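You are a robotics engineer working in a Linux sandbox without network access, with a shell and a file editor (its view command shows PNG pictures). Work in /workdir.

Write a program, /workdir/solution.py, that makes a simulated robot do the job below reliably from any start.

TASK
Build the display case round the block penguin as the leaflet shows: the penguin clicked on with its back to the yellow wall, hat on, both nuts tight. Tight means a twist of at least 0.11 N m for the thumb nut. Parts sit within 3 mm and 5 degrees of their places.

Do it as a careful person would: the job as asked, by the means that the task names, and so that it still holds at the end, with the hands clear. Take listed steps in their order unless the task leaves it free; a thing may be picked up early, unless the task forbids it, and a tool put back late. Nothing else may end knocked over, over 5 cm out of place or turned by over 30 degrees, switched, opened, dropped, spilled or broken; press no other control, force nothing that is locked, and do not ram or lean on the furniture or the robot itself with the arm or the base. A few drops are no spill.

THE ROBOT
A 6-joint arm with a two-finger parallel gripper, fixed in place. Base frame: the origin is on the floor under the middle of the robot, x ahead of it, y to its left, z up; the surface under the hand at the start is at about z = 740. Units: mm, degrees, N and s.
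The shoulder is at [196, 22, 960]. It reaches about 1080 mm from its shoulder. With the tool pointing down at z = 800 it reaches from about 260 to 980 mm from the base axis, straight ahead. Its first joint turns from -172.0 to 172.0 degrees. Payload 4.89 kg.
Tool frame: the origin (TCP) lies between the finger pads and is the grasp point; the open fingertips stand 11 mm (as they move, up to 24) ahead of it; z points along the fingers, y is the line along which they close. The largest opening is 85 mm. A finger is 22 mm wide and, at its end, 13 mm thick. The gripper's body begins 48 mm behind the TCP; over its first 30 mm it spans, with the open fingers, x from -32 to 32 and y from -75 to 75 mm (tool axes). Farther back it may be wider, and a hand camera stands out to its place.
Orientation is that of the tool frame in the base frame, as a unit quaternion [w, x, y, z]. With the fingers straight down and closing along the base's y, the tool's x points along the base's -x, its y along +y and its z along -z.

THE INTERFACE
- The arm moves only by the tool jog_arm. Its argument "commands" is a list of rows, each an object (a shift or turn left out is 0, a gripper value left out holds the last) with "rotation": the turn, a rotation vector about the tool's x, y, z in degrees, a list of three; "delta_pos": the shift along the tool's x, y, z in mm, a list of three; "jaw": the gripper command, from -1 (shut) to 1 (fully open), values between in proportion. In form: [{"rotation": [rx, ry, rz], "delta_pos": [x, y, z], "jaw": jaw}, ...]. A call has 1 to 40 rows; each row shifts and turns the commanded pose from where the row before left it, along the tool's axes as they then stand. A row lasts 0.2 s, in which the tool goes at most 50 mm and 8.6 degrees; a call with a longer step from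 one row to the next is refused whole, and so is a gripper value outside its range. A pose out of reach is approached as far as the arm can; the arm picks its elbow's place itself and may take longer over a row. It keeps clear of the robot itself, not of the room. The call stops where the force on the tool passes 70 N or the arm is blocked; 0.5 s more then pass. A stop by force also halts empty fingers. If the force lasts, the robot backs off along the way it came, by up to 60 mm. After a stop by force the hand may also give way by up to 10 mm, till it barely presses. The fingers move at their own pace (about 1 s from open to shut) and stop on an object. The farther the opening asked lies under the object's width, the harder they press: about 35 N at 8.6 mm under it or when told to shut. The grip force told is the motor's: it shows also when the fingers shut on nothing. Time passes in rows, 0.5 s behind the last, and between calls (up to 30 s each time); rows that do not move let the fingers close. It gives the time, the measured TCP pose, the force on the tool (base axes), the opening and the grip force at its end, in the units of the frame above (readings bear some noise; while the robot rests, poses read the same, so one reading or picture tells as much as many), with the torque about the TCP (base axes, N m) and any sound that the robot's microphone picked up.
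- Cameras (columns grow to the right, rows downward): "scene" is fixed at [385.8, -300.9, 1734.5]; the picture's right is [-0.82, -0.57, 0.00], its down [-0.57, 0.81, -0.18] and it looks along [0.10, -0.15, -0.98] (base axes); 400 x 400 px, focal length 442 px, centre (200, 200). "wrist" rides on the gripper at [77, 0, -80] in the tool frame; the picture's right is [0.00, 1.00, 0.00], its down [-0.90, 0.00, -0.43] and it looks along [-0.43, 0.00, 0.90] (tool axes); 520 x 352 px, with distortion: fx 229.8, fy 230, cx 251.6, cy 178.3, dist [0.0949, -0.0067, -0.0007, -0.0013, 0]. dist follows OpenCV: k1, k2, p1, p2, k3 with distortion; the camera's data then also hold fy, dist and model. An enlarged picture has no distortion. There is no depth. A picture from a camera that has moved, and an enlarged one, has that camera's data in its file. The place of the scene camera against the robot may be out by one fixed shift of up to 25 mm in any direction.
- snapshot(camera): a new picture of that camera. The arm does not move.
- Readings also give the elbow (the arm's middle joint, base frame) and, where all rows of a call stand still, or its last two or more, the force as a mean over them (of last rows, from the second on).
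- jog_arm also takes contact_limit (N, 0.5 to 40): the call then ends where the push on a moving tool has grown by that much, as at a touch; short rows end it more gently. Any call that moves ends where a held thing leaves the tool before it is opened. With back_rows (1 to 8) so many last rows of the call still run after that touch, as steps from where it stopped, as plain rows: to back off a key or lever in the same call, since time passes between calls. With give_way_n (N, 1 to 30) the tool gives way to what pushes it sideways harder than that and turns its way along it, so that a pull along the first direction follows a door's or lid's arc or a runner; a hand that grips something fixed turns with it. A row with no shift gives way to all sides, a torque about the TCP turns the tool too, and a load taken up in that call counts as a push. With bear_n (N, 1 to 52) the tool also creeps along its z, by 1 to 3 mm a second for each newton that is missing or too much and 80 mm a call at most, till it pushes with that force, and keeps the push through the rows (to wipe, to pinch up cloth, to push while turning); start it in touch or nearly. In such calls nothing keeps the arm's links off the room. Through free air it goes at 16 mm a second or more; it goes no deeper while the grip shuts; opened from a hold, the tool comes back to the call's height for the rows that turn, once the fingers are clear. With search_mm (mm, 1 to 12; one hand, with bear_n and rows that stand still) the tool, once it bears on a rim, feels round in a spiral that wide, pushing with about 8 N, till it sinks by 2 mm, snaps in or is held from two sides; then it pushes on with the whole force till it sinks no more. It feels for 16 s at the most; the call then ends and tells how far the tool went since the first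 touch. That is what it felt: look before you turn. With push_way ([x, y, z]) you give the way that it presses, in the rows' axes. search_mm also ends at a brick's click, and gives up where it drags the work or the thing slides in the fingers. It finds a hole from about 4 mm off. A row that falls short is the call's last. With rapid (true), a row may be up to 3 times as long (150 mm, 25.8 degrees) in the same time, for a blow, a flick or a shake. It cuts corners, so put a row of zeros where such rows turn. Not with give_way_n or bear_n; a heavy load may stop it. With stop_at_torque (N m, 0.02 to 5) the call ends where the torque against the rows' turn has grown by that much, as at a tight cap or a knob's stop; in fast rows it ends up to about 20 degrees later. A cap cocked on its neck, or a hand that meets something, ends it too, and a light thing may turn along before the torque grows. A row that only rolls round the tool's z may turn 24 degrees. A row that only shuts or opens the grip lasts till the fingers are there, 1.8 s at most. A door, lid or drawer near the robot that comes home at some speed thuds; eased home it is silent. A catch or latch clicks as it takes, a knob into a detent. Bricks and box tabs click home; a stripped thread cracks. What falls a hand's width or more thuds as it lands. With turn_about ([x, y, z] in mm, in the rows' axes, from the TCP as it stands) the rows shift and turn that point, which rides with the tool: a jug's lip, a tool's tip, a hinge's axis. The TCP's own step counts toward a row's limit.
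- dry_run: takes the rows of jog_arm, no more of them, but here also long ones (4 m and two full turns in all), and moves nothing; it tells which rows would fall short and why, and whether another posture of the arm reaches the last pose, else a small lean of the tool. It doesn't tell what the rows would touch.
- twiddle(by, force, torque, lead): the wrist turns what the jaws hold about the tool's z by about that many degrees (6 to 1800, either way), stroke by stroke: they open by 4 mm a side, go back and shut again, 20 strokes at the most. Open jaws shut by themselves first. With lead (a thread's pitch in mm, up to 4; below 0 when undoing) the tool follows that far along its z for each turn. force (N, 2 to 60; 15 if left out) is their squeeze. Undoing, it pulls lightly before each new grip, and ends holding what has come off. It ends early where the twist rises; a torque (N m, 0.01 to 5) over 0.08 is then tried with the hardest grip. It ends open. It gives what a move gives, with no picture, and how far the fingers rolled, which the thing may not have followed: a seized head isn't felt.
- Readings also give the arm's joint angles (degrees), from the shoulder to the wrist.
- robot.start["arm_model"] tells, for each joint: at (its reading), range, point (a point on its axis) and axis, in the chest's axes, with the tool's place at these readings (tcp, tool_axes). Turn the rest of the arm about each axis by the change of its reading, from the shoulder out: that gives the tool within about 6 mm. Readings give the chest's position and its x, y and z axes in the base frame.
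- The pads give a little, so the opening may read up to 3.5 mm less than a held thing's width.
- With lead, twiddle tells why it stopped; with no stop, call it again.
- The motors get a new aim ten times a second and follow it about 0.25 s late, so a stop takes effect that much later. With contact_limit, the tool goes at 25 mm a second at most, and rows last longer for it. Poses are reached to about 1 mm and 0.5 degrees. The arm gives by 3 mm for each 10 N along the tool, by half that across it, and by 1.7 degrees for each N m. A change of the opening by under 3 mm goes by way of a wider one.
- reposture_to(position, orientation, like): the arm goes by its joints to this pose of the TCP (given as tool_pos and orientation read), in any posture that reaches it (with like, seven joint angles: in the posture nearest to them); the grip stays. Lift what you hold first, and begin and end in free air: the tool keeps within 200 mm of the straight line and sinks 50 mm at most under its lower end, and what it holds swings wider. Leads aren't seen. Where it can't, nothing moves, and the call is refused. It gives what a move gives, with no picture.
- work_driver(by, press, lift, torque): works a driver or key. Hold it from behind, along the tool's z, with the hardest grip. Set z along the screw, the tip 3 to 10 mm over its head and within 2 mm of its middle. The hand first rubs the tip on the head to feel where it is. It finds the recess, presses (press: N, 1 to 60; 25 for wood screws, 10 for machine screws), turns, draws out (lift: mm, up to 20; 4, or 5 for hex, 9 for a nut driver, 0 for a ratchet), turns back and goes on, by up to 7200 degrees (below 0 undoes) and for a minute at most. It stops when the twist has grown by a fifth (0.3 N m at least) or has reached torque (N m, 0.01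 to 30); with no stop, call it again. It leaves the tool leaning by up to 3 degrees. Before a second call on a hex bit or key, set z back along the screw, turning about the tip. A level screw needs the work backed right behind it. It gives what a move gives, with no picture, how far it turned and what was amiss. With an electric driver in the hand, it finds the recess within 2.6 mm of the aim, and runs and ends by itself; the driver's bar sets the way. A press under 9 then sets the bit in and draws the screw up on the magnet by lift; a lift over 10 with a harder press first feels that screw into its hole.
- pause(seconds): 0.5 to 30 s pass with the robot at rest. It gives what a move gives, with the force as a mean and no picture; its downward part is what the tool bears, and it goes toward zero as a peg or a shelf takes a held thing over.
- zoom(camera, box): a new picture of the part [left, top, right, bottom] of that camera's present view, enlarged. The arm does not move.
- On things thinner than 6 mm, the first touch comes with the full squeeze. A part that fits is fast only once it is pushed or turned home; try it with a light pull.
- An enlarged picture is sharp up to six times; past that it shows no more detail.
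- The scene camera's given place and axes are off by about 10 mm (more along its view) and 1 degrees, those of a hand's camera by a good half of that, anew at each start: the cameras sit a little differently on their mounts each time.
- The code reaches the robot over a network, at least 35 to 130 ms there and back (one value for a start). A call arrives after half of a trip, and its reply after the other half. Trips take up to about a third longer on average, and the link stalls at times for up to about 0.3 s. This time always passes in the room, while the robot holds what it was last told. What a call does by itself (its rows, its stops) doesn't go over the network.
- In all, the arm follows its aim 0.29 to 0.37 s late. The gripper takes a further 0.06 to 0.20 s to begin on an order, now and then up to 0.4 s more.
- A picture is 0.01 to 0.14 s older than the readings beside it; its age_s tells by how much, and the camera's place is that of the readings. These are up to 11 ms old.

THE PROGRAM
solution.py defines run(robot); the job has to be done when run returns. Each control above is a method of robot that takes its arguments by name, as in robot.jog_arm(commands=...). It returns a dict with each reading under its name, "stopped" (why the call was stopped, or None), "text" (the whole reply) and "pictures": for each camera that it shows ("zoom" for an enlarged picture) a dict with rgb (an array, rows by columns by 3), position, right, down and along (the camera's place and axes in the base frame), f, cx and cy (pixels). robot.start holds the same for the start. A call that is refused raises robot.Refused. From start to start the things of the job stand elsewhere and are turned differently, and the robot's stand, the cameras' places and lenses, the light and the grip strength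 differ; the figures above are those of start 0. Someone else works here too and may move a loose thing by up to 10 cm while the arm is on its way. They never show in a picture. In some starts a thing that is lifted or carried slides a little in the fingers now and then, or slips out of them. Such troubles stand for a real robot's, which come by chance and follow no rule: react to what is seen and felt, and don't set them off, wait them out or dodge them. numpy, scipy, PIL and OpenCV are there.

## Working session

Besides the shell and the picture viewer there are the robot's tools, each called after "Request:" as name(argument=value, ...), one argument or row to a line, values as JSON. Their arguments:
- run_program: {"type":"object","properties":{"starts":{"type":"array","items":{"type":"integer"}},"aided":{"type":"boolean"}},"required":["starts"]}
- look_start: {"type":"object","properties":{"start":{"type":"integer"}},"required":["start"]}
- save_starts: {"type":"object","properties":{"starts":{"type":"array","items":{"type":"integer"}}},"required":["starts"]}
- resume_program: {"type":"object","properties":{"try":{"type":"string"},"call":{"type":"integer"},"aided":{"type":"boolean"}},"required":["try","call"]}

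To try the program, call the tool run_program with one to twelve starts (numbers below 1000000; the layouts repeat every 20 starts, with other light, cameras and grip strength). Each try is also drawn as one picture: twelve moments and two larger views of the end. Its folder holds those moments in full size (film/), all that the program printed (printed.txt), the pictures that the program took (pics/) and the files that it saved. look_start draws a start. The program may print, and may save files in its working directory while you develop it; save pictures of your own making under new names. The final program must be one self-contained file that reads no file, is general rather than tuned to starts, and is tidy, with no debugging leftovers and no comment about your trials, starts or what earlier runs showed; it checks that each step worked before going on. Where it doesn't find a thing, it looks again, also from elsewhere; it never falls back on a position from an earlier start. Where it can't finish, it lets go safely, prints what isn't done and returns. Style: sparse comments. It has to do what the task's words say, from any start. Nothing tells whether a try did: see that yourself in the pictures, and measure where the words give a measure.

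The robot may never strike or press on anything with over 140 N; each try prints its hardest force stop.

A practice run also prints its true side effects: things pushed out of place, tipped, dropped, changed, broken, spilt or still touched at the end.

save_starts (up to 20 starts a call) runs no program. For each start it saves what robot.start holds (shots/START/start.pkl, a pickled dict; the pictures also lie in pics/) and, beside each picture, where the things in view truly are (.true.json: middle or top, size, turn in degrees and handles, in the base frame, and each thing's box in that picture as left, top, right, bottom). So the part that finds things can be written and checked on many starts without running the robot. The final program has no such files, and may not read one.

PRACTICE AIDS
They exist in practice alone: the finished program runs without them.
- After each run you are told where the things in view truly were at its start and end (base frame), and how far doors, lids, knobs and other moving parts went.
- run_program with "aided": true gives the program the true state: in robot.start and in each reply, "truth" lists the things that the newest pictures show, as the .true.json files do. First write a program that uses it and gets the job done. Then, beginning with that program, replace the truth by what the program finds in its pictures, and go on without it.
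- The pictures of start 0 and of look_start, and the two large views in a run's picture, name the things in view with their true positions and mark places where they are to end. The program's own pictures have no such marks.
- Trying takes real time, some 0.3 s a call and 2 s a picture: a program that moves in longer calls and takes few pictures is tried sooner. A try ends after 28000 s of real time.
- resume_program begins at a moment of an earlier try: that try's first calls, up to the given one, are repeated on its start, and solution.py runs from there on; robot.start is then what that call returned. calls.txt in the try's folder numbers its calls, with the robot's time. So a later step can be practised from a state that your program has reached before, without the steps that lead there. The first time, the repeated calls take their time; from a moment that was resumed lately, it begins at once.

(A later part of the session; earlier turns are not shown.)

```bash
cd /workdir && cat src/e_arm.py src/f_bench.py
```

```text
# ---------------------------------------------------------------- the arm and its camera

DOWN = frame(R=np.diag([-1.0, 1.0, -1.0]))
WRIST_BACK, WRIST_RANGE, SPAN = 242.0, 168.0, 797.0


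class Failed(Exception):
    pass


class Moved(Failed):
    """The plinth is not where it was."""


def facing(p, heading, pitch=0.0):
    """The hand pointing down with its camera looking along heading; pitch raises the view."""
    return shift(*p) @ turn(z=heading) @ DOWN @ turn(y=-pitch)


def raised(T, dz):
    return shift(z=dz) @ T


def lean_of(T):
    return np.degrees(np.arccos(np.clip(-T[2, 2], -1, 1)))


def jaw_for(opening):
    return float(np.clip(opening / 42.5 - 1, -1, 1))


class Arm:
    def __init__(self, robot):
        self.robot = robot
        self.read(robot.start)
        self.aim = self.at.copy()
        model = robot.start['arm_model']
        self.pivot = np.array(model['point'][0][:2])
        self.side = (np.array(model['tcp'][:2]) - self.pivot) @ model['axis'][1][:2]
        self.shoulder_height = robot.start['chest position'][2]

    def read(self, reply):
        w, x, y, z = reply['orientation']
        self.at = frame(reply['tool_pos'], Rotation.from_quat([x, y, z, w]).as_matrix())
        self.opening, self.stopped = reply['grip_width'], reply['stopped']
        self.force = np.array(reply.get('mean force', reply['force']))
        self.heard = str(reply.get('heard') or '')
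        return reply

    def unrolled(self, p, way):
        """The hand at p, pointing that way, with the last joint at zero."""
        x, y = (p - WRIST_BACK * way)[:2] - self.pivot
        angle = np.arctan2(y, x) - np.arcsin(np.clip(self.side / np.hypot(x, y), -1, 1))
        across = unit(np.cross([-np.sin(angle), np.cos(angle), 0], way))
        return frame(p, np.c_[across, np.cross(way, across), way])

    def roll(self, T):
        return yaw_of(inv(self.unrolled(T[:3, 3], T[:3, 2])) @ T)

    def stretch(self, T):
        """How far the arm's upper two links have to span."""
        wrist = apply(self.unrolled(T[:3, 3], T[:3, 2]), [100, 0, -WRIST_BACK])
        out = np.sqrt(max(((wrist[:2] - self.pivot) ** 2).sum() - self.side ** 2, 0))
        return np.hypot(out, wrist[2] - self.shoulder_height)

    def reaches(self, T):
        return abs(self.roll(T)) < WRIST_RANGE and 200 < self.stretch(T) < SPAN

    def rows(self, start, goal, step):
        """Rows along a straight line, on which the last joint keeps within its range."""
        ends = np.array([[*T[:3, 3], *T[:3, 2], self.roll(T)] for T in (start, goal)])
        for count in itertools.count(int(max(gap(start, goal) / step, np.ptp(ends[:, 6]) / 12)) + 1):
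            poses = [self.unrolled(s[:3], unit(s[3:6])) @ turn(z=s[6]) for s in np.linspace(*ends, count + 1)]
            steps = [inv(a) @ b for a, b in zip(poses, poses[1:])]
            if max(np.linalg.norm(rotvec(D)) for D in steps) < 8.4:
                return [dict(delta_pos=D[:3, 3].tolist(), rotation=rotvec(D).tolist()) for D in steps]

    def move(self, *poses, step=40.0, settle=1, opening=None, **options):
        """Goes through the poses; False if the arm was stopped on the way."""
        rows = [row for a, b in zip((self.aim, *poses), poses) for row in self.rows(a, b, step)]
        rows += [{}] * settle
        if opening is not None:
            rows[0]['jaw'] = jaw_for(opening)
        heard = ''
        for i in range(0, len(rows), 40):
            self.read(self.robot.jog_arm(commands=rows[i:i + 40], **options))
            heard += self.heard
            if self.stopped:
                break
        self.heard = heard
        self.aim = self.at.copy() if self.stopped or 'bear_n' in options else poses[-1].copy()
        return not self.stopped

    def grip(self, opening):
        self.read(self.robot.jog_arm(commands=[dict(jaw=jaw_for(opening)), {}, {}]))


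class Camera:
    """The wrist camera: on_hand is its stated mount, error what calibration adds to that."""

    def __init__(self, robot, arm):
        self.robot, self.arm = robot, arm
        self.lens = robot.start['pictures']['wrist']
        self.on_hand, self.readings = inv(arm.at) @ stated_pose(self.lens), 1
        self.error, self.blank = np.eye(4), View(self.lens, self, arm.opening)

    @property
    def mount(self):
        return self.on_hand @ self.error

    def pose_for(self, target, distance, heading, pitch=0.0):
        """The hand's pose that puts the target on the camera's axis."""
        T = facing((0, 0, 0), heading, pitch)
        return shift(*(target - apply(T @ self.mount, [0, 0, distance]))) @ T

    def preview(self, hand, opening):
        view = copy.copy(self.blank)
        view.stated, view.opening = hand @ self.on_hand, opening
        return view

    def shoot(self, points=None, margin=6.0):
        """An enlarged picture that takes in these points, or the whole view."""
        lens, arm = self.lens, self.arm
        size = np.array(lens['rgb'].shape[1::-1], float)
        low, high = 0 * size, size
        if points is not None:
            X = apply(inv(arm.at @ self.mount), points)
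            X[:, 2] = np.maximum(X[:, 2], 20)
            xy = X[:, :2] / X[:, 2:]
            r2 = np.minimum((xy ** 2).sum(1, keepdims=True), 2)
            uv = xy * (1 + lens['dist'][0] * r2 + lens['dist'][1] * r2 ** 2) * lens['f'] + [lens['cx'], lens['cy']]
            pad = margin * lens['f'] / X[:, 2:]
            low, high = np.clip((uv - pad).min(0), 0, size), np.clip((uv + pad).max(0), 0, size)
        half = size / 2 * np.clip(((high - low) / size).max(), 1 / 6, 0.96)
        middle = np.clip((low + high) / 2, half, size - half)
        reply = self.robot.zoom(camera='wrist', box=[int(round(v)) for v in (*(middle - half), *(middle + half))])
        view = View(reply['pictures']['zoom'], self, arm.opening)
        if self.readings < 12:
            self.readings += 1
            D = inv(view.hand) @ arm.at
            self.on_hand = frame(-D[:3, 3] / self.readings, rot(-rotvec(D) / self.readings)) @ self.on_hand
        arm.aim = view.hand  # a picture tells the hand's pose more finely than the arm's readings do
        return view


# ---------------------------------------------------------------- keeping track of what is where

ALOFT, OPEN = 175.0, 85
SYMMETRY = {PLINTH: 360, PENGUIN: 360, HAT: 90, POST: 90, PANE: 180, LID: 90, NUT: 15}
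FACES = [rot(v) for v in ([0, 0, 0], [90, 0, 0], [-90, 0, 0], [0, 90, 0], [0, -90, 0], [180, 0, 0])]
RESTS = {PLINTH: [], PENGUIN: [1, 2, 3, 4, 5], HAT: [1, 5], POST: [1], PANE: [1], LID: [5], NUT: [1, 5]}
SEARCH_ORDER = [LID, PLINTH, HAT, PENGUIN, NUT, POST, PANE]


def attitudes(model, fallen):
    """The ways the model may stand, and with fallen also lie."""
    return ([rot([0, 0, yaw]) for yaw in range(0, SYMMETRY[model], 15)]
            + [rot([0, 0, yaw]) @ FACES[k] for k in RESTS[model] * fallen for yaw in range(0, 360, 15)])


def level_pivot(model, T):
    """The model's middle with the base's axes, in the model's frame."""
    return inv(T) @ shift(*apply(T, model.centre))


class Part:
    def __init__(self, name, model, seat=None, entry=0.0):
        """seat is its place on the plinth, entry the height above that at which it engages."""
        self.name, self.model, self.seat, self.entry = name, model, seat, entry
        self.T, self.placed, self.fallen = None, False, False


class Bench:
    def __init__(self, robot):
        self.robot, self.arm = robot, Arm(robot)
        self.camera = Camera(robot, self.arm)
        self.plinth = Part('plinth', PLINTH)
        sides = dict(left=-CORNER, right=CORNER)
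        self.parts = [
            Part('penguin', PENGUIN, shift(z=FLOOR), PEG), Part('hat', HAT, shift(z=FLOOR + HEAD), PEG),
            *[Part(f'{side} post', POST, shift(x, -CORNER, BASE), ROD_TOP - BASE) for side, x in sides.items()],
            *[Part(f'{side} pane', PANE, shift(x, 0, BASE) @ turn(z=90), POST_TOP - BASE) for side, x in sides.items()],
            Part('front pane', PANE, shift(0, -CORNER, BASE), POST_TOP - BASE),
            Part('lid', LID, shift(z=POST_TOP), ROD_TOP - POST_TOP),
            *[Part(f'{side} nut', NUT, shift(x, -CORNER, LID_TOP), ROD_TOP - LID_TOP) for side, x in sides.items()]]
        self.board = self.white = None
        self.held = self.hold = None

    def things(self, *without):
        return [(RACKS, self.board)] + [(p.model, p.T) for p in (self.plinth, *self.parts)
                                        if p.T is not None and p is not self.held and p not in without]

    def load(self, hand):
        return [(self.held.model, hand @ self.hold)] if self.held else []

    def blockers(self, hand, *without):
        return [t for t in self.things(*without) + self.load(hand) * (self.held not in without) if t[0] is not PANE]

    def set_pose(self, part, T):
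        if part is self.plinth and part.T is not None:
            for p in self.parts:
                if p.placed:
                    p.T = T @ inv(part.T) @ p.T
        part.T = T

    def stations(self, model):
        return [self.board @ shift(*p) for p in {POST: PINS, PANE: SLOTS}.get(model, [])]

    # ------------------------------------------------------------ getting about

    def aloft(self, T, extra=0.0):
        lowest = min(apply(U, m.corners)[:, 2].min() for m, U in [(hand_model(0), T), *self.load(T)])
        T = raised(T, max(0, self.board[2, 3] + ALOFT + extra - lowest))
        for _ in range(12):
            if self.arm.stretch(T) > SPAN:
                T = shift(*-10 * unit(T[:2, 3])) @ T
        return T

    def possible(self, T, opening):
        """Whether the arm reaches the pose and keeps off the table and what stands round the board."""
        wrist = self.arm.unrolled(T[:3, 3], T[:3, 2])
        P = np.vstack([apply(T, hand_model(opening).skin), apply(wrist, WRIST.corners)])
        return self.arm.reaches(T) and (KEEP_OUT.depth(apply(inv(self.board), P)).min(0) > [2.3, 2.3, 5, 5]).all()

    def first_possible(self, poses):
        return itertools.islice((T for T in poses if self.possible(T, OPEN)), 1)

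    def travel(self, goal, opening=None):
        arm = self.arm
        extra = 25.0 * (arm.aim[:3, 2] @ goal[:3, 2] < 0.9 and self.held is not None)
        up, over = self.aloft(arm.aim, extra), self.aloft(goal, extra)
        if not (arm.move(up, step=20, settle=0) and arm.move(over, settle=3, opening=opening)
                and (gap(over, goal) < 0.1 or arm.move(goal, step=5, contact_limit=8))):
            raise Failed(arm.stopped)

    def view_pose(self, target, heading, pitch, distance=200.0):
        T = self.camera.pose_for(target, distance, heading, pitch)
        way = (T @ self.camera.mount)[:3, 2]
        return shift(*way * (self.aloft(T)[2, 3] - T[2, 3] + 0.2) / way[2]) @ T

    def look(self, T, points=None, margin=6.0):
        self.travel(T, None if self.held else OPEN)
        return self.camera.shoot(points, margin)

    def sight(self, hand, opening, model, T, others):
        return len(visible_edges(model, T, self.camera.preview(hand, opening), others, 'board')[0])

    def close_views(self, part, points, margin):
        """Two pictures of the part from ways that differ and are little hidden."""
        T, opening = part.T, round(self.arm.opening) if self.held else OPEN
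        middle = apply(T, part.model.centre)
        poses = [self.view_pose(middle, heading, pitch) for heading in range(0, 360, 30) for pitch in (-14, 6)]
        poses = [U for U in poses if self.possible(U, opening)]
        seen = np.array([self.sight(U, opening, part.model, T, self.blockers(U, part)) for U in poses], float)
        views = []
        while len(views) < 2 and poses:
            rolls = np.array([abs(self.arm.roll(U) - self.arm.roll(self.arm.aim)) for U in poses])
            views.append(self.look(poses[np.argmax(seen * (1 - rolls / 900))], points, margin))
            other = [(U @ self.camera.mount)[:3, 2] @ views[-1].pose[:3, 2] < 0.88 for U in poses]
            poses, seen = list(itertools.compress(poses, other)), seen[other]
        if not views:
            raise Failed(f'the {part.name} is out of reach')
        return views

    # ------------------------------------------------------------ finding things

    def find_board(self):
        scene, level = self.robot.start['pictures']['scene'], 748.0
        middle = scene['position'] + scene['along'] * (level - scene['position'][2]) / scene['along'][2]
        heading = np.degrees(np.arctan2(middle[1], middle[0]))
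        for aside in (0, 200, -200):
            target = apply(shift(*middle) @ turn(z=heading), [-50, aside, 0])
            self.arm.move(self.camera.pose_for(target, 480, heading, -14), settle=3, opening=OPEN)
            view = self.camera.shoot()
            score, self.board = match_board(Shades(view, guess_white(view)), target)
            if score > 0.3:
                spots = view.project(apply(self.board, lattice(range(-280, 281, 20), range(-140, 141, 20))))
                self.white = np.median(sample(view.smooth, spots)[view.inside(spots)], axis=0)
                views = self.wide_views(0)
                fit = fit_edges(BOARD, self.board, views, [10, 10, 8, 0, 0, 2], 20, ground='wood')
                self.board = fit_edges(BOARD, fit.T, views, [4, 4, 4, 0, 0, 1], 8, ground='wood').T
                if fit.good(0.35):
                    return views
        raise Failed('the work board was not found')

    def wide_views(self, attempt):
        heading, y = [(90, 30), (-60, -30), (-120, -30), (30, 0), (150, 0)][attempt % 5]
        views = []
        for x in (-220, 0, 220):
            poses = [self.view_pose(apply(self.board, [x, y, 0]), yaw_of(self.board) + h, -14, 350)
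                     for h in (heading, heading + 30, heading - 30, 90)]
            views += [self.look(T) for T in self.first_possible(poses)]
        return views

    def spots(self, xs, ys):
        """Points of a lattice in the board's frame, on the board or on the table beside it."""
        P = lattice(xs, ys).reshape(-1, 3)
        P[(np.abs(P[:, :2]) > BOARD_HALF).any(1), 2] = -BOARD_THICK
        return apply(self.board, P)

    def shades(self, views, known):
        return [Shades(v, self.white, known, self.load(v.hand)) for v in views]

    def shape(self, part):
        """The part's model; for the plinth, with what is already on it."""
        on = [p for p in self.parts if p.placed and p.model is not PANE and part is self.plinth]
        solids = [Solid(apply(p.seat, s.points), s.colour) for p in on for s in p.model.solids]
        return Model(part.model.solids + solids, 1e3) if on else part.model

    def survey(self, views, missing=None, not_at=()):
        """Searches the pictures for every loose part that is not where it was."""
        loose = [p for p in (self.plinth, *self.parts) if not p.placed and p is not self.held]
        loose.sort(key=lambda p: SEARCH_ORDER.index(p.model))
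        known, lost = [], []
        for part in loose:
            model, faint = self.shape(part), part.model in (POST, PANE)
            if part.T is not None and part is not missing and (
                    faint or likeness(model, part.T[None], self.shades(views, known))[0] > 0.6):
                known.append((model, part.T))
            else:
                lost.append((part, model))
        for part, model in lost:
            step = model.radius / 4.5
            spots = self.spots(np.arange(-380, 361, step), np.arange(-200, 231, step))
            for T in not_at if part is missing else ():
                spots = spots[np.linalg.norm((spots - apply(T, model.centre))[:, :2], axis=1) > model.radius]
            found = search(model, attitudes(part.model, part.fallen), spots, self.shades(views, known), 8)
            if found and found[0][0] > 0.3:
                self.set_pose(part, found[0][1])
                known.append((model, part.T))

    def rest(self, model, T):
        """The pose laid flat on the board or the table if it is nearly so, else None."""
        up = T[:3, np.abs(T[2, :3]).argmax()]
        middle, lean = shift(*apply(T, model.centre)), np.degrees(np.cross(up * np.sign(up[2]), [0, 0, 1]))
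        T = middle @ turn(*lean) @ inv(middle) @ T
        height = apply(T, model.corners)[:, 2].min() - self.board[2, 3]
        height += BOARD_THICK * (height < -BOARD_THICK / 2)
        return raised(T, -height) if np.linalg.norm(lean) < 3.5 and abs(height) < 2.5 else None

    def measure(self, part, starts, views):
        """The best edge fit from any of these poses."""
        model, others, fits = part.model, self.blockers(views[0].hand, part, self.held), []
        for T in starts:
            pivot = level_pivot(model, T)
            fit = fit_edges(model, T, views, [3, 3, 2, 3, 3, 4], 5, pivot, others)
            fits.append(fit_edges(model, fit.T, views, [1, 1, 1, 2, 2, 2], 2, pivot, others))
        fit = max(fits, key=lambda f: f.count * f.share)
        flat = self.rest(model, fit.T)
        if flat is not None and not (model is PANE and tilt_of(flat) < 45):
            fit = fit_edges(model, flat, views, [1, 1, 0.3, 0, 0, 2], 2, level_pivot(model, flat), others)
        return fit

    def examine(self, part):
        """Looks closely where the part is thought to be; True if it is there."""
        views = self.close_views(part, apply(part.T, part.model.corners), 22)
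        fit = self.measure(part, [part.T], views)
        if not fit.good(0.8) or part.model is PENGUIN:
            model, x, y = self.shape(part), *apply(inv(self.board) @ part.T, part.model.centre)[:2]
            near = np.arange(-2, 2.1, 0.25) * 14
            shades = self.shades(views, self.things(part, *(self.parts if part is self.plinth else [])))
            found = search(model, attitudes(part.model, part.fallen), self.spots(x + near, y + near), shades, 5, 8)
            fit = self.measure(part, [fit.T] + [T for _, T in found], views)
        if fit.good(0.5):
            self.set_pose(part, fit.T)
        return fit.good(0.5)

    def locate(self, part):
        not_at = []
        for attempt in range(5):
            if part.T is not None and self.examine(part):
                return
            not_at += [part.T] * (attempt > 0 and part.T is not None)
            part.fallen |= attempt > 1
            self.survey(self.wide_views(attempt), part, not_at)
        raise Failed(f'the {part.name} was not found')

    def calibrate(self, wide):
        """Corrects the camera's mount from pictures of the plinth taken in many attitudes."""
        plinth, views = self.plinth, []
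        middle = apply(plinth.T, [0, 0, 55])
        outward = np.degrees(np.arctan2(middle[1], middle[0]))
        for heading, pitch, aside in ((0, 22, 0), (0, -26, 0), (-80, -22, 90), (-80, 12, -70), (-150, -5, 0),
                                      (80, -22, -90), (100, 12, 50)):
            poses = [self.aloft(self.view_pose(middle, outward + heading + h, pitch) @ shift(y=aside))
                     for h in (0, 25, -25, 50, -50)]
            views += [self.look(T, apply(plinth.T, PLINTH.corners), 18) for T in self.first_possible(poses)]
        others = self.blockers(None, plinth)
        T = fit_edges(PLINTH, plinth.T, views, [6, 6, 8, 0, 0, 4], 14, others=others).T
        for reach in (12, 6, 3):
            fit = fit_edges(PLINTH, T, views, [6, 6, 8, 0, 0, 3], reach, others=others, calibrate=True)
            T = fit.T
        if not fit.good(0.6, 500):
            self.camera.error = np.eye(4)
            return False
        plinth.T, self.board[2, 3] = T, T[2, 3]
        for reach in (12, 4):
            self.board = fit_edges(BOARD, self.board, wide, [5, 5, 0, 0, 0, 1], reach, ground='wood').T
        return True

    def reset_parts(self):
        stations = {model: iter(self.stations(model)) for model in SYMMETRY}
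        for part in self.parts:
            part.T = next(stations[part.model], None)

    def take_stock(self):
        views, not_at = self.find_board(), []
        for attempt in range(1, 5):
            self.reset_parts()
            self.survey(views, self.plinth, not_at[1:])
            if self.plinth.T is not None and self.calibrate(views):
                self.reset_parts()
                return self.survey(views)
            not_at += [self.plinth.T] * (self.plinth.T is not None)
            views = self.wide_views(attempt)
        raise Failed('the plinth was not found')
```

```bash
cd /workdir && cat src/g_job.py dbg.py dev.py mk.sh
```

```text
# ---------------------------------------------------------------- the job

# Per part: its width between the fingers, and grips (headings of the hand, height of its tips), best first.
SQUARE, ROUND = range(0, 360, 90), range(0, 360, 15)
WIDTH = {PENGUIN: 33, HAT: 33, POST: 18, PANE: 3, LID: 26, NUT: 22}
GRIPS = {PENGUIN: [((90, 270), 45.5), ((90, 270), 50), ((0, 180), 55.5)], HAT: [(SQUARE, z) for z in (3.5, 6, 9)],
         POST: [(SQUARE, 64), (SQUARE, 76)], PANE: [((0, 180), 71), ((0, 180), 78)],
         LID: [(ROUND, 8.5), (ROUND, 14)], NUT: [(ROUND, z) for z in (3.3, 5.5, 8)]}
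ASIDE = {PENGUIN: 6, HAT: 6, PANE: 15, NUT: 5}
LEANS, STEEPEST = (0, -8, 8, -16, 16, -24, 24, -34, 34, -45, 45), 56.0
NUDGES = [(0, 0), (0, 0), (1.2, 0), (-1.2, 0), (0, 1.2), (0, -1.2), (2.4, 0), (-2.4, 0)]
TWIST, LEAD = 0.17, 1.5


@functools.cache
def grips(model):
    """Poses of the hand in the part's frame, each with a cost, the plainest first."""
    ahead = shift(z=tip_reach(WIDTH[model]) - 6) @ DOWN
    asides = [0] + [s * ASIDE[model] for s in (-1, 1) if model in ASIDE]
    return sorted(((0.1 * abs(lean) + (lean != 0) + 0.9 * (x != 0) + 2.0 * k,
                    turn(z=heading) @ shift(x, 0, z + 6) @ turn(y=lean) @ ahead)
                   for k, (headings, z) in enumerate(GRIPS[model]) for heading in headings for lean in LEANS
                   for x in asides), key=lambda g: g[0])


def overlap(model, hold):
    """How far the fingertips reach over a part so held."""
    return tip_reach(WIDTH[model]) - apply(hold, model.corners)[:, 2].min()


class Choice:
    def __init__(self, merit, pose, opening):
        self.merit, self.pose, self.opening = merit, pose, opening


class Job(Bench):
    def __init__(self, robot):
        super().__init__(robot)
        self.first_hold = None

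    # ------------------------------------------------------------ planning

    def room(self, part, hand, T, margins, enough):
        """The best opening for the hand round the part at T, by the room that it leaves."""
        width, others, best = WIDTH[part.model], self.things(part), None
        back = hand @ shift(z=-overlap(part.model, inv(hand) @ T) - 12)
        if lean_of(hand) > STEEPEST or not self.possible(hand, width) or not self.possible(back, width + margins[0]):
            return None
        for k, opening in enumerate(width + m for m in margins):
            model, room = hand_model(opening), enough
            if best and best.merit >= enough - k:
                break
            if not self.possible(hand, opening) or clearance(model, hand, [(part.model, T)], 1) < 0.9:
                continue
            for U in [hand] + [back, raised(hand, 25), raised(back, 40)] * int(lean_of(hand) > 5):
                room = clearance(model, U, others, room)
            room = clearance(WRIST, self.arm.unrolled(hand[:3, 3], hand[:3, 2]), others, room + 10) - 10
            if room > 0.8 and (best is None or room - k > best.merit):
                best = Choice(room - k, hand, opening)
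        return best

    def seats(self, part):
        turns = [turn(z=yaw) for yaw in range(0, 360, SYMMETRY[part.model] * (2 if part.model is NUT else 1))]
        return [self.plinth.T @ part.seat @ U for U in turns]

    def parking(self, part):
        """Free places where the part can stand upright."""
        model, others = part.model, self.things(part)
        if model in (POST, PANE):
            free = [T for T in self.stations(model) if clearance(model, T, others[1:], 5) > 4]
            return [T @ turn(z=yaw) for T in free for yaw in range(0, 360, SYMMETRY[model])]
        spots = [self.board @ shift(*p) for p in lattice(range(-240, 241, 30), range(-90, 91, 30)).reshape(-1, 3)]
        room = [clearance(model, T, others, 70) - gap(T, self.arm.aim) / 30 for T in spots]
        return [spots[k] @ turn(z=yaw) for k in np.argsort(room)[-3:] for yaw in range(0, 360, 45)]

    def best_goal(self, part, hold, goals, on_plinth):
        best = None
        for goal in goals:
            hand = goal @ inv(hold)
            if on_plinth and part.model is NUT and (lean_of(hand) > 4 or abs(hold[0, 3]) > 2):
                continue
            choice = self.room(part, hand, goal, (11, 7), 4)
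            if choice:
                above = raised(hand, part.entry + 4)
                others = self.blockers(above, self.plinth, part) + [(part.model, above @ hold)]
                seen = self.sight(above, choice.opening, PLINTH, self.plinth.T, others) * on_plinth
                merit = choice.merit + min(seen / 150, 1) - abs(self.arm.roll(hand)) / (60 if part.model is NUT else 200)
                if best is None or merit > best.merit:
                    best = Choice(merit, goal, choice.opening)
        return best

    def plan(self, part):
        """The best grasp that leads to the part's seat, or else to a place where it can be taken anew."""
        for on_plinth in (True, False):
            goals, best = self.seats(part) if on_plinth else self.parking(part), None
            for cost, G in grips(part.model):
                if best and 13 - cost < best.merit:
                    break
                take = self.room(part, part.T @ G, part.T, (18, 12, 7), 8)
                if take and (best is None or take.merit + 5 - cost > best.merit):
                    put = self.best_goal(part, inv(G), goals, on_plinth)
                    if put and (best is None or take.merit + put.merit - cost > best.merit):
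                        best = Choice(take.merit + put.merit - cost, G, take.opening)
            if best:
                return best
        raise Failed(f'the {part.name} cannot be grasped')

    # ------------------------------------------------------------ taking a part

    def pick(self, part, grasp):
        arm, model, G = self.arm, part.model, grasp.pose
        self.travel(part.T @ G @ shift(z=-overlap(model, inv(G)) - 12), grasp.opening)
        view = self.camera.shoot(apply(part.T, model.corners))
        fit = fit_edges(model, part.T, [view], [1, 1, 0, 0, 0, 0.7], 3, level_pivot(model, part.T),
                        self.blockers(view.hand, part))
        if not fit.good(0.45, 15):
            raise Failed(f'the {part.name} is no longer where it was')
        part.T = fit.T
        if not arm.move(part.T @ G, step=4, settle=2, contact_limit=6) and gap(arm.at, part.T @ G) > 2:
            raise Failed(f'the hand met something beside the {part.name}')
        before = inv(arm.at) @ part.T
        arm.grip(0)
        self.held, self.hold = part, shift(*(before - inv(G))[:3, 3] * [1, 0, 1]) @ inv(G)
        if not self.holding():
            self.held = None
            arm.grip(grasp.opening)
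            raise Failed(f'the fingers missed the {part.name}')
        view = self.camera.shoot(apply(part.T, model.corners))
        fit = self.fit_hold(view, view.hand @ self.hold, [0.8, 0.3, 0.3, 0.4, 0.5, 2 if model is LID else 0.5])
        self.first_hold = self.hold = inv(view.hand) @ fit.T if fit.good(0.5, 15) else self.hold
        way = part.T[:3, 2] if tilt_of(part.T) < 5 and part.T[2, 2] > 0 else np.array([0, 0, 1])
        if not arm.move(shift(*way * 28) @ arm.aim, step=4, contact_limit=15):
            raise Failed(f'the {part.name} would not lift')

    def holding(self):
        width = WIDTH[self.held.model]
        return max(width - 4.5, 1.2) < self.arm.opening < width + 3

    def fit_hold(self, view, T, sigma):
        pivot = inv(T) @ view.hand @ shift(z=12)
        return fit_edges(self.held.model, T, [view], sigma, 2.5, pivot, self.blockers(view.hand, self.held), None)

    def check_hold(self, view):
        """Finds how far the part has slid down in the fingers."""
        T = view.hand @ self.first_hold
        fits = [self.fit_hold(view, raised(T, -slide), [0.3, 0.3, 2, 0.4, 0.4, 0.5])
                for slide in np.arange(0, overlap(self.held.model, self.first_hold), 3.5)]
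        fit = max(fits, key=lambda f: f.count * f.share)
        if fit.good(0.4, 12):
            self.hold = inv(view.hand) @ fit.T
        return fit

    # ------------------------------------------------------------ fitting a part

    def observe(self):
        """Takes a picture and brings the held part's and the plinth's poses up to date."""
        part, plinth = self.held, self.plinth
        if not self.holding():
            raise Failed(f'the {part.name} slipped out')
        view = self.camera.shoot(np.vstack([apply(self.arm.at @ self.hold @ U, part.model.corners)
                                            for U in (np.eye(4), shift(z=-12))] + [apply(plinth.T, PLINTH.corners)]))
        self.check_hold(view)
        fit = fit_edges(PLINTH, plinth.T, [view], [1.2, 1.2, 0, 0, 0, 0.8], 3, others=self.blockers(view.hand, plinth))
        if fit.good(0.55, 30):
            self.set_pose(plinth, fit.T)
        return fit.share > 0.4 or fit.count < 30 * fit.share + 1

    def offset(self, goal):
        return inv(goal) @ self.arm.aim @ self.hold

    def line_up(self, place, height):
        """Brings the held part's lower end over its place."""
        for _ in range(3):
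            self.arm.move(raised(self.plinth.T @ place, height) @ inv(self.hold), step=3, settle=3, contact_limit=5)
            if not self.observe():
                raise Moved()
            miss = self.offset(self.plinth.T @ place)
            if np.hypot(*miss[:2, 3]) < 0.7 and abs(miss[2, 3] - height) < 3 and np.linalg.norm(rotvec(miss)) < 1.2:
                return

    def sink(self, depth, step, limit):
        return self.arm.move(raised(self.arm.aim, -depth), step=step, contact_limit=limit)

    def insert(self, part, goal):
        arm, entry, place = self.arm, part.entry, inv(self.plinth.T) @ goal
        clicks, long = part.model in (PENGUIN, HAT), entry > 50

        def height(hold):
            return (inv(self.plinth.T @ place) @ arm.aim @ hold)[2, 3]

        self.travel(raised(raised(goal, entry + 28) @ inv(self.hold), 70 * (part.model is PENGUIN)))
        if not self.observe():
            raise Moved()
        for nudge in NUDGES:
            self.line_up(place @ shift(*nudge), entry + 4)
            free = self.sink(height(self.first_hold) - entry + 6 if part.model is NUT else
                             height(self.hold) - entry + 7, 1.6, 4)
            heard = arm.heard
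            if part.model is NUT:
                if not free:
                    return
            else:
                if not free and not long and self.observe() is None:
                    pass
                if free or height(self.hold) < entry - 3.5 or 'snap' in heard:
                    for limit in (12, 25, 40) if clicks else (10, 16):
                        if 'snap' not in heard:
                            self.sink(height(self.first_hold) + 2 + limit / 3, 5 if height(self.hold) > 30 else 2, limit)
                            heard += arm.heard
                            if not clicks and height(self.hold) < 3:
                                break
                    if 'snap' in heard or height(self.first_hold) < 1.5 or long and height(self.hold) < 30:
                        return
                    self.observe()
                    if height(self.hold) < 1.5:
                        return
            arm.move(raised(arm.aim, entry + 4 - height(self.hold)), step=3, contact_limit=8)
        raise Failed(f'the {part.name} would not go in')

    def release(self, opening):
        arm, part = self.arm, self.held
        if arm.force[2] > 4:
            arm.move(raised(arm.aim, arm.force[2] / 4), step=3)
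        part.T, self.held = arm.aim @ self.hold, None
        arm.grip(opening)
        arm.move(arm.aim @ shift(z=-overlap(part.model, self.hold) - 12), step=5, contact_limit=6)

    def set_down(self, part):
        put = self.best_goal(part, self.hold, self.parking(part), False)
        if put is None:
            raise Failed(f'there is no place to put the {part.name} down')
        self.travel(raised(put.pose, 50) @ inv(self.hold))
        self.check_hold(self.camera.shoot(apply(self.arm.at @ self.hold, part.model.corners), 15))
        self.arm.move(raised(put.pose, 24) @ inv(self.hold), step=4, contact_limit=5)
        self.arm.move(raised(put.pose, -4) @ inv(self.first_hold), step=2, contact_limit=4)
        self.release(put.opening)

    def tighten(self, part):
        arm = self.arm
        for _ in range(8):
            arm.read(self.robot.twiddle(by=900, force=15, torque=TWIST, lead=LEAD))
            arm.aim, self.held, stopped = arm.at.copy(), None, arm.stopped or ''
            seat = self.plinth.T @ part.seat
            view = self.camera.shoot(apply(seat, NUT.corners), 16)
            fit = max((fit_edges(NUT, raised(seat, z), [view], [0.5, 0.5, 2, 0, 0, 0], 3, ground='dark')
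                       for z in (0, 3, 6, 9, 12)), key=lambda f: f.count * f.share)
            if not fit.good(0.45, 15):
                part.T, part.fallen = None, True
                raise Failed(f'the {part.name} did not take the thread')
            part.T = fit.T
            if 'rose to the torque' in stopped and (inv(seat) @ fit.T)[2, 3] < 2.5:
                arm.move(raised(arm.aim, 25), step=5, contact_limit=6)
                return
            tips = max(fit.T[2, 3] + 1, seat[2, 3] + 5)
            hand = arm.unrolled(np.r_[fit.T[:2, 3], tips + tip_reach(22)], DOWN[:3, 2])
            arm.move(hand @ turn(z=arm.roll(arm.aim)), step=2, settle=2, contact_limit=5)
        raise Failed(f'the {part.name} did not get tight')

    def inspect(self, part):
        """Whether the part is seen to sit in its place."""
        views = self.close_views(part, np.vstack([apply(p.T, p.model.corners) for p in (part, self.plinth)]), 6)
        fit = fit_edges(PLINTH, self.plinth.T, views, [2, 2, 0, 0, 0, 2], 5, others=self.blockers(None, self.plinth))
        if fit.good(0.55, 60):
            self.set_pose(self.plinth, fit.T)
        seat = min(self.seats(part), key=lambda T: np.linalg.norm(rotvec(inv(T) @ part.T)))
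        fit = fit_edges(part.model, seat, views, [0.7, 0.7, 2, 0.7, 0.7, 2], 4, others=self.blockers(None, part),
                        ground='dark' if part.model is NUT else None)
        miss = inv(seat) @ fit.T
        part.placed = fit.good(0.4, 15) and np.linalg.norm(miss[:3, 3]) < 2.5 and np.linalg.norm(rotvec(miss)) < 4.5
        if part.placed:
            part.T = seat
        return part.placed

    def recover(self, part):
        arm = self.arm
        if self.held and not self.holding():
            self.held, part.T, part.fallen = None, None, True
        if self.aloft(arm.aim)[2, 3] > arm.aim[2, 3] + 1:
            arm.move(raised(arm.aim, 40) if self.held else arm.aim @ shift(z=-40), step=4, contact_limit=10)

    def assemble(self, part):
        for attempt in range(6):
            try:
                if not self.held:
                    self.locate(part)
                    self.pick(part, self.plan(part))
                put = self.best_goal(part, self.hold, self.seats(part), True)
                if put is None:
                    self.set_down(part)
                    continue
                self.insert(part, put.pose)
                if part.model is NUT:
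                    self.tighten(part)
                else:
                    self.release(put.opening)
                if self.inspect(part):
                    return
            except Moved:
                self.recover(part)
                self.locate(self.plinth)
            except Failed as trouble:
                print(f'{part.name}: {trouble}')
                self.recover(part)
        raise Failed(f'the {part.name} could not be fitted')


def run(robot):
    job = Job(robot)
    try:
        job.take_stock()
        for part in job.parts:
            job.assemble(part)
        print('The case is built.')
    except Failed as trouble:
        print(f'Stopped: {trouble}. Not done:', ', '.join(p.name for p in job.parts if not p.placed))


# ======== debug hooks
import pickle, time, traceback
np.set_printoptions(precision=2, suppress=True, linewidth=200)
DBG = dict(n=0, views=0, truth=None, t=0, calls=0, fits=[])
LOG = open('log.txt', 'w')
TRUE_NAMES = dict(PLINTH='case plinth', LID='case lid', PENGUIN='block penguin', HAT='red bobble hat', NUT='thumb nut', POST='corner post', PANE='acrylic pane')
def P6(T):
    return 'p=%s r=%s' % (T[:3, 3], rotvec(T))
def note(*a):
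    print('[%3d %.0fs]' % (DBG['calls'], DBG['t']), *a, file=LOG, flush=True)
def _name(model):
    return ([k for k, v in globals().items() if v is model] + ['model'])[0]
def _versus(model, T, truth):
    ts = [t for t in truth or [] if t['name'] == TRUE_NAMES.get(_name(model))]
    if not ts: return ''
    C = apply(T, model.corners); c = apply(T, model.centre)
    t = min(ts, key=lambda t: np.linalg.norm(t['centre'] - c))
    return 'ERR %s low %.1f yaw %.0f tilt %s' % ((c - t['centre']).round(1), C[:, 2].min() - t['foot_top_z'][0], wrap(yaw_of(T) - t['yaw'], SYMMETRY[model]), t['tilt'])
def _overlay(m, T, v, others, ground, text):
    im = cv2.resize(v.rgb[:, :, ::-1].astype(np.uint8), None, fx=1.5, fy=1.5, interpolation=cv2.INTER_CUBIC)
    i, o, st = visible_edges(m, T, v, others, ground)
    for u, k in zip(v.project(apply(T, m.samples[i, :3])), st.any(1)):
        cv2.circle(im, tuple(np.rint(((u + .5) * 1.5 - .5) * 8).astype(int)), 7, (0, 255, 0) if k else (255, 0, 255), -1, cv2.LINE_AA, 3)
    cv2.putText(im, text, (3, im.shape[0] - 6), 0, 0.5, (0, 0, 255), 1)
    return im
def _report(tag, model, T0, f, views, others=(), ground='board'):
    DBG['n'] += 1; name = _name(model); D = inv(T0) @ f.T
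    note('f%03d' % DBG['n'], tag, name, 'v', [v.id for v in views], '%.2f n%d' % (f.share, f.count), 'd', np.r_[D[:3, 3], rotvec(D)].round(1), 'at', f.T[:3, 3].round(1), 'yaw %.1f tilt %.1f' % (yaw_of(f.T), tilt_of(f.T)), _versus(model, f.T, views[-1].truth))
    cv2.imwrite('f%03d_%s.jpg' % (DBG['n'], name), _overlay(model, f.T, views[-1], others, ground, '%s %s %.2f %d' % (tag, name, f.share, f.count)), [1, 85])
_fit = fit_edges
def fit_edges(model, T, views, sigma, reach=3.0, pivot=np.eye(4), others=(), ground='board', **kw):
    f = _fit(model, T, views, sigma, reach, pivot, others, ground, **kw)
    if DBG.get('group') is None: _report('fit', model, T, f, views, others, ground)
    else: DBG['group'].append((f, (model, T, f, views, others, ground)))
    return f
def _grouped(cls, name):
    inner = getattr(cls, name)
    def outer(self, *a, **k):
        DBG['group'] = g = []
        try: f = inner(self, *a, **k)
        finally: DBG['group'] = None
        for x, args in g:
            if x is f: _report(name, args[0], g[0][1][1], *args[2:])
        if name == 'check_hold': note('      shares', ' '.join('%.2f/%d' % (x.share, x.count) for x, _ in g))
        return f
    setattr(cls, name, outer)
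def _traced(cls, name):
    inner = getattr(cls, name)
    def outer(self, *a, **k):
        note('>', name, *[x.name for x in a if isinstance(x, Part)]); t = time.process_time()
        try: r = inner(self, *a, **k)
        except Failed as e:
            note('< FAILED', name, e); raise
        if name == 'survey':
            for p in (self.plinth, *self.parts):
                if p.T is not None and not p.placed and p.model not in (POST, PANE): note('   ', p.name, p.T[:3, 3].round(), round(yaw_of(p.T)), round(tilt_of(p.T)), _versus(p.model, p.T, sum([v.truth or [] for v in a[0]], [])))
        if name == 'calibrate': note('    camera', P6(self.camera.error), r)
        if name == 'plan' and r: note('    grasp', {k: (v if np.isscalar(v) else P6(v)) for k, v in vars(r).items() if v is not None})
        if time.process_time() - t > 3: note('<', name, 'cpu %.1f' % (time.process_time() - t))
        pickle.dump(dict(board=self.board, white=self.white, error=self.camera.error, parts={p.name: (p.T, p.placed) for p in (self.plinth, *self.parts)}), open('s%03d.pkl' % DBG['views'], 'wb'))
        return r
    setattr(cls, name, outer)
_top = globals().get('Job', Bench)
for _n in ('measure', 'check_hold'):
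    if hasattr(_top, _n): _grouped(_top, _n)
for _n in ('survey', 'calibrate', 'examine', 'plan', 'pick', 'insert', 'set_down', 'tighten', 'release', 'inspect', 'recover', 'review'):
    if hasattr(_top, _n): _traced(_top, _n)
_search = search
def search(model, *a, **k):
    r = _search(model, *a, **k); note('      search', _name(model), ' '.join('%.2f' % s for s, _ in r)); return r
_shoot = Camera.shoot
def shoot(self, *a, **k):
    v = _shoot(self, *a, **k)
    DBG['views'] += 1; v.id = DBG['views']; v.truth = DBG['truth']
    pickle.dump(dict(rgb=v.rgb.astype(np.uint8), f=v.f, c=v.c, S=v.stated, opening=v.opening, on_hand=self.on_hand, error=self.error, at=self.arm.at, truth=DBG['truth']), open('v%03d.pkl' % v.id, 'wb'))
    return v
Camera.shoot = shoot
class Spy:
    def __init__(s, r):
        s.r = r; s.start = r.start; s.Refused = r.Refused; DBG['truth'] = r.start.get('truth')
    def __getattr__(s, k):
        def call(**kw):
            d = getattr(s.r, k)(**kw)
            DBG['calls'] += 1; DBG['t'] = d.get('t', DBG['t'])
            if d.get('truth'): DBG['truth'] = d['truth']
            extra = {a: b for a, b in d.items() if not a.startswith('stopped') and a not in ('stopped', 'text', 't', 'tool_pos', 'orientation', 'force', 'torque', 'grip_width', 'grip_force', 'joint angles', 'elbow', "joints allow a turn about the tool's z of", 'chest position', 'chest axes', 'truth', 'pictures', 'mean force')}
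            opts = {a: b for a, b in kw.items() if a != 'commands'}
            if 'tool_pos' in d and (k not in ('jog_arm', 'zoom') or d['stopped'] or extra or np.linalg.norm(d['force']) > 4):
                note('   ', k, opts, '->', 'TOUCH' if 'changed by as much' in (d['stopped'] or '') else d['stopped'], d['tool_pos'], 'F', d.get('mean force', d['force']), 'M', d['torque'], 'w', d['grip_width'], d['grip_force'], extra or '')
            return d
        return call
_run = run
def run(robot):
    t, w = time.process_time(), time.time()
    try:
        _run(Spy(robot))
    except Exception:
        note(traceback.format_exc()); raise
    finally:
        print('cpu %.0f wall %.0f pics %d' % (time.process_time() - t, time.time() - w, DBG['views']))
import pickle,glob,sys
def load(*names):
    src=''.join(open(f'/workdir/src/{n}').read() for n in names)
    return compile(src,'solution_src','exec')
exec(load('a_geom.py','b_models.py','c_fit.py','d_find.py','e_arm.py','f_bench.py','g_job.py'))
np.set_printoptions(precision=2,suppress=True,linewidth=170)
class Cam:
    def __init__(s,start):
        q=start['orientation'];H=frame(start['tool_pos'],Rotation.from_quat([*q[1:],q[0]]).as_matrix())
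        s.stated=inv(H)@stated_pose(start['pictures']['wrist']);s.mount=s.stated.copy()
def overlay(items,v,sc=2,others=(),ground='board'):
    im=cv2.resize(v.rgb[:,:,::-1].astype(np.uint8),None,fx=sc,fy=sc,interpolation=cv2.INTER_CUBIC)
    for m,T in items:
        i,o,st=visible_edges(m,T,v,others,ground)
        for u,k in zip(v.project(apply(T,m.samples[i,:3])),st.any(1)):
            cv2.circle(im,tuple(np.rint(((u+.5)*sc-.5)*8).astype(int)),9,(0,255,0) if k else (255,0,255),-1,cv2.LINE_AA,3)
    return im
def grid(ims,cols,out):
    H=max(i.shape[0] for i in ims);W=max(i.shape[1] for i in ims)
    r=[np.pad(i,((0,H-i.shape[0]),(0,W-i.shape[1]),(0,0))) for i in ims]
    while len(r)%cols:r.append(r[0]*0)
    cv2.imwrite(out,np.vstack([np.hstack(r[i:i+cols]) for i in range(0,len(r),cols)]))
def dimfit(build,D,keys,T,views,sig,cal=False,spans=(3,2,1.2,1,1),ground='board',width=None):
    cam=views[0].camera
    for span in spans:
        m=build(D);Js=[];S=[];px=[]
        from scipy.spatial import cKDTree
        def key(S): 
            t=S[:,3:6]; return np.c_[S[:,:3],S[:,12]*10,np.abs(t)]
        ms=[]
        for k in keys:
            m2=build({**D,k:D[k]+1e-3});d=(m2.samples[cKDTree(key(m2.samples)).query(key(m.samples))[1],:3]-m.samples[:,:3])/1e-3
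            d[np.abs(d).max(1)>5]=0;ms.append(d)
        for v in views:
            p=Profiles(m,T,v,span,np.eye(4),(),ground)
            cols=[]
            cols=[(p.J[:,:3]*d[p.index]).sum(1) for d in ms]
            Js.append(np.column_stack([p.J]+cols));S.append(p.strength);px.append(p.pixel)
        J=np.vstack(Js);S=np.vstack(S);px=np.concatenate(px)
        w0=1/np.r_[np.maximum(sig,1e-3),np.array([6,6,6,1,1,1])*(1 if cal else 1e-4),[3]*len(keys)]**2
        dl=np.zeros(J.shape[1])
        for wd in np.geomspace(span/2,max(span/6,0.15),8):
            wd=np.hypot(wd,.4*px)
            wh,h=nearest_peaks(S,p.offsets,J@dl,1.5*wd);mi=(wh-J@dl)/wd
            w=h/(h+12)/(1+mi**2)**2/(0.3**2+px**2)
            H=J.T@(J*w[:,None])+np.diag(w0);dl=np.linalg.solve(H,J.T@(w*wh))
        T=T@frame(dl[:3],rot(dl[3:6]));cam.error=cam.error@frame(dl[6:9],rot(dl[9:12]))
        D={**D,**{k:D[k]+x for k,x in zip(keys,dl[12:])}}
        r=(wh-J@dl)[h>4]
    sd=np.sqrt(np.diag(np.linalg.inv(H)));E=cam.error
    print('n',len(J),'med',np.median(np.abs(r)).round(3),'T',T[:3,3],yaw_of(T).round(2),tilt_of(T).round(2),'cam',E[:3,3],rotvec(E),'sd',sd[:12])
    print({k:(round(float(D[k]),2),round(float(s),2)) for k,s in zip(keys,sd[12:])})
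    return D,T
def loadviews(run, ids=None, cam=None, usemount=False):
    fs=sorted(glob.glob(f'/workdir/runs/{run}/v[0-9]*.pkl')) if ids is None else [f'/workdir/runs/{run}/v{i:03d}.pkl' for i in ids]
    out=[]
    for f in fs:
        d=pickle.load(open(f,'rb'))
        if 'S' not in d: d.update(S=d['hand']@d['stated'],on_hand=d['stated'],error=inv(d['stated'])@d['mount'])
        if cam is None: cam=Cam.__new__(Cam)
        cam.on_hand=d['on_hand'];cam.error=d['error'] if usemount else np.eye(4)
        if 'jpg' in d: d['rgb']=cv2.imdecode(d['jpg'],1)
        S=d['S'];v=View(dict(rgb=d['rgb'],f=d['f'],cx=d['c'][0]+.5,cy=d['c'][1]+.5,position=S[:3,3],right=S[:3,0],down=S[:3,1],along=S[:3,2]),cam,d['opening'])
        v.truth,v.at=d['truth'],d['at'];v.id=int(f[-7:-4]);out.append(v)
    return out
import truth as TR
NAMES={'case plinth':'PLINTH','case lid':'LID','block penguin':'PENGUIN','red bobble hat':'HAT','thumb nut':'NUT','corner post':'POST','acrylic pane':'PANE'}
def trueposes(s):
    out=[]
    for t in TR.things(s):
        if t['name'] in NAMES:
            n=NAMES[t['name']];T=shift(*t['centre'][:2],t['foot_top_z'][0])@turn(z=t['yaw'])
            if n=='PENGUIN':T=T@shift(y=4)
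            out.append((n,T,t['tilt']))
    b,y=TR.board(s)
    return out,shift(*b,748)@turn(z=y)
class FakeRobot:
    def __init__(s,n): s.start=pickle.load(open(f'/workdir/shots/{n%20}/start.pkl','rb'))
def truejob(s):
    j=Job(FakeRobot(s));tp,j.board=trueposes(s);j.reset_parts();used=[]
    for t in TR.things(s):
        if t['name'] not in NAMES or NAMES[t['name']] in('POST','PANE'): continue
        m=globals()[NAMES[t['name']]];p=[p for p in (j.plinth,*j.parts) if p.model is m and p.T is None][0]
        R=turn(z=t['yaw'])
        if t['tilt']>3:
            c=apply(inv(j.board),t['centre']);e=np.abs(c[:2])-BOARD_HALF;k=e.argmax();o=j.board[:3,k]*np.sign(c[k])
            R=turn(*np.cross([0,0,1],o)*t['tilt'])@R
        T=shift(*t['centre'])@R@shift(*-m.centre);p.T=raised(T,t['foot_top_z'][0]-apply(T,m.corners)[:,2].min())
    return j
cd /workdir; cat src/[a-g]_*.py "$@" > solution.py; python3 -m pyflakes solution.py 2>/dev/null; python3 -c "compile(open('solution.py').read(),'s','exec')"
```

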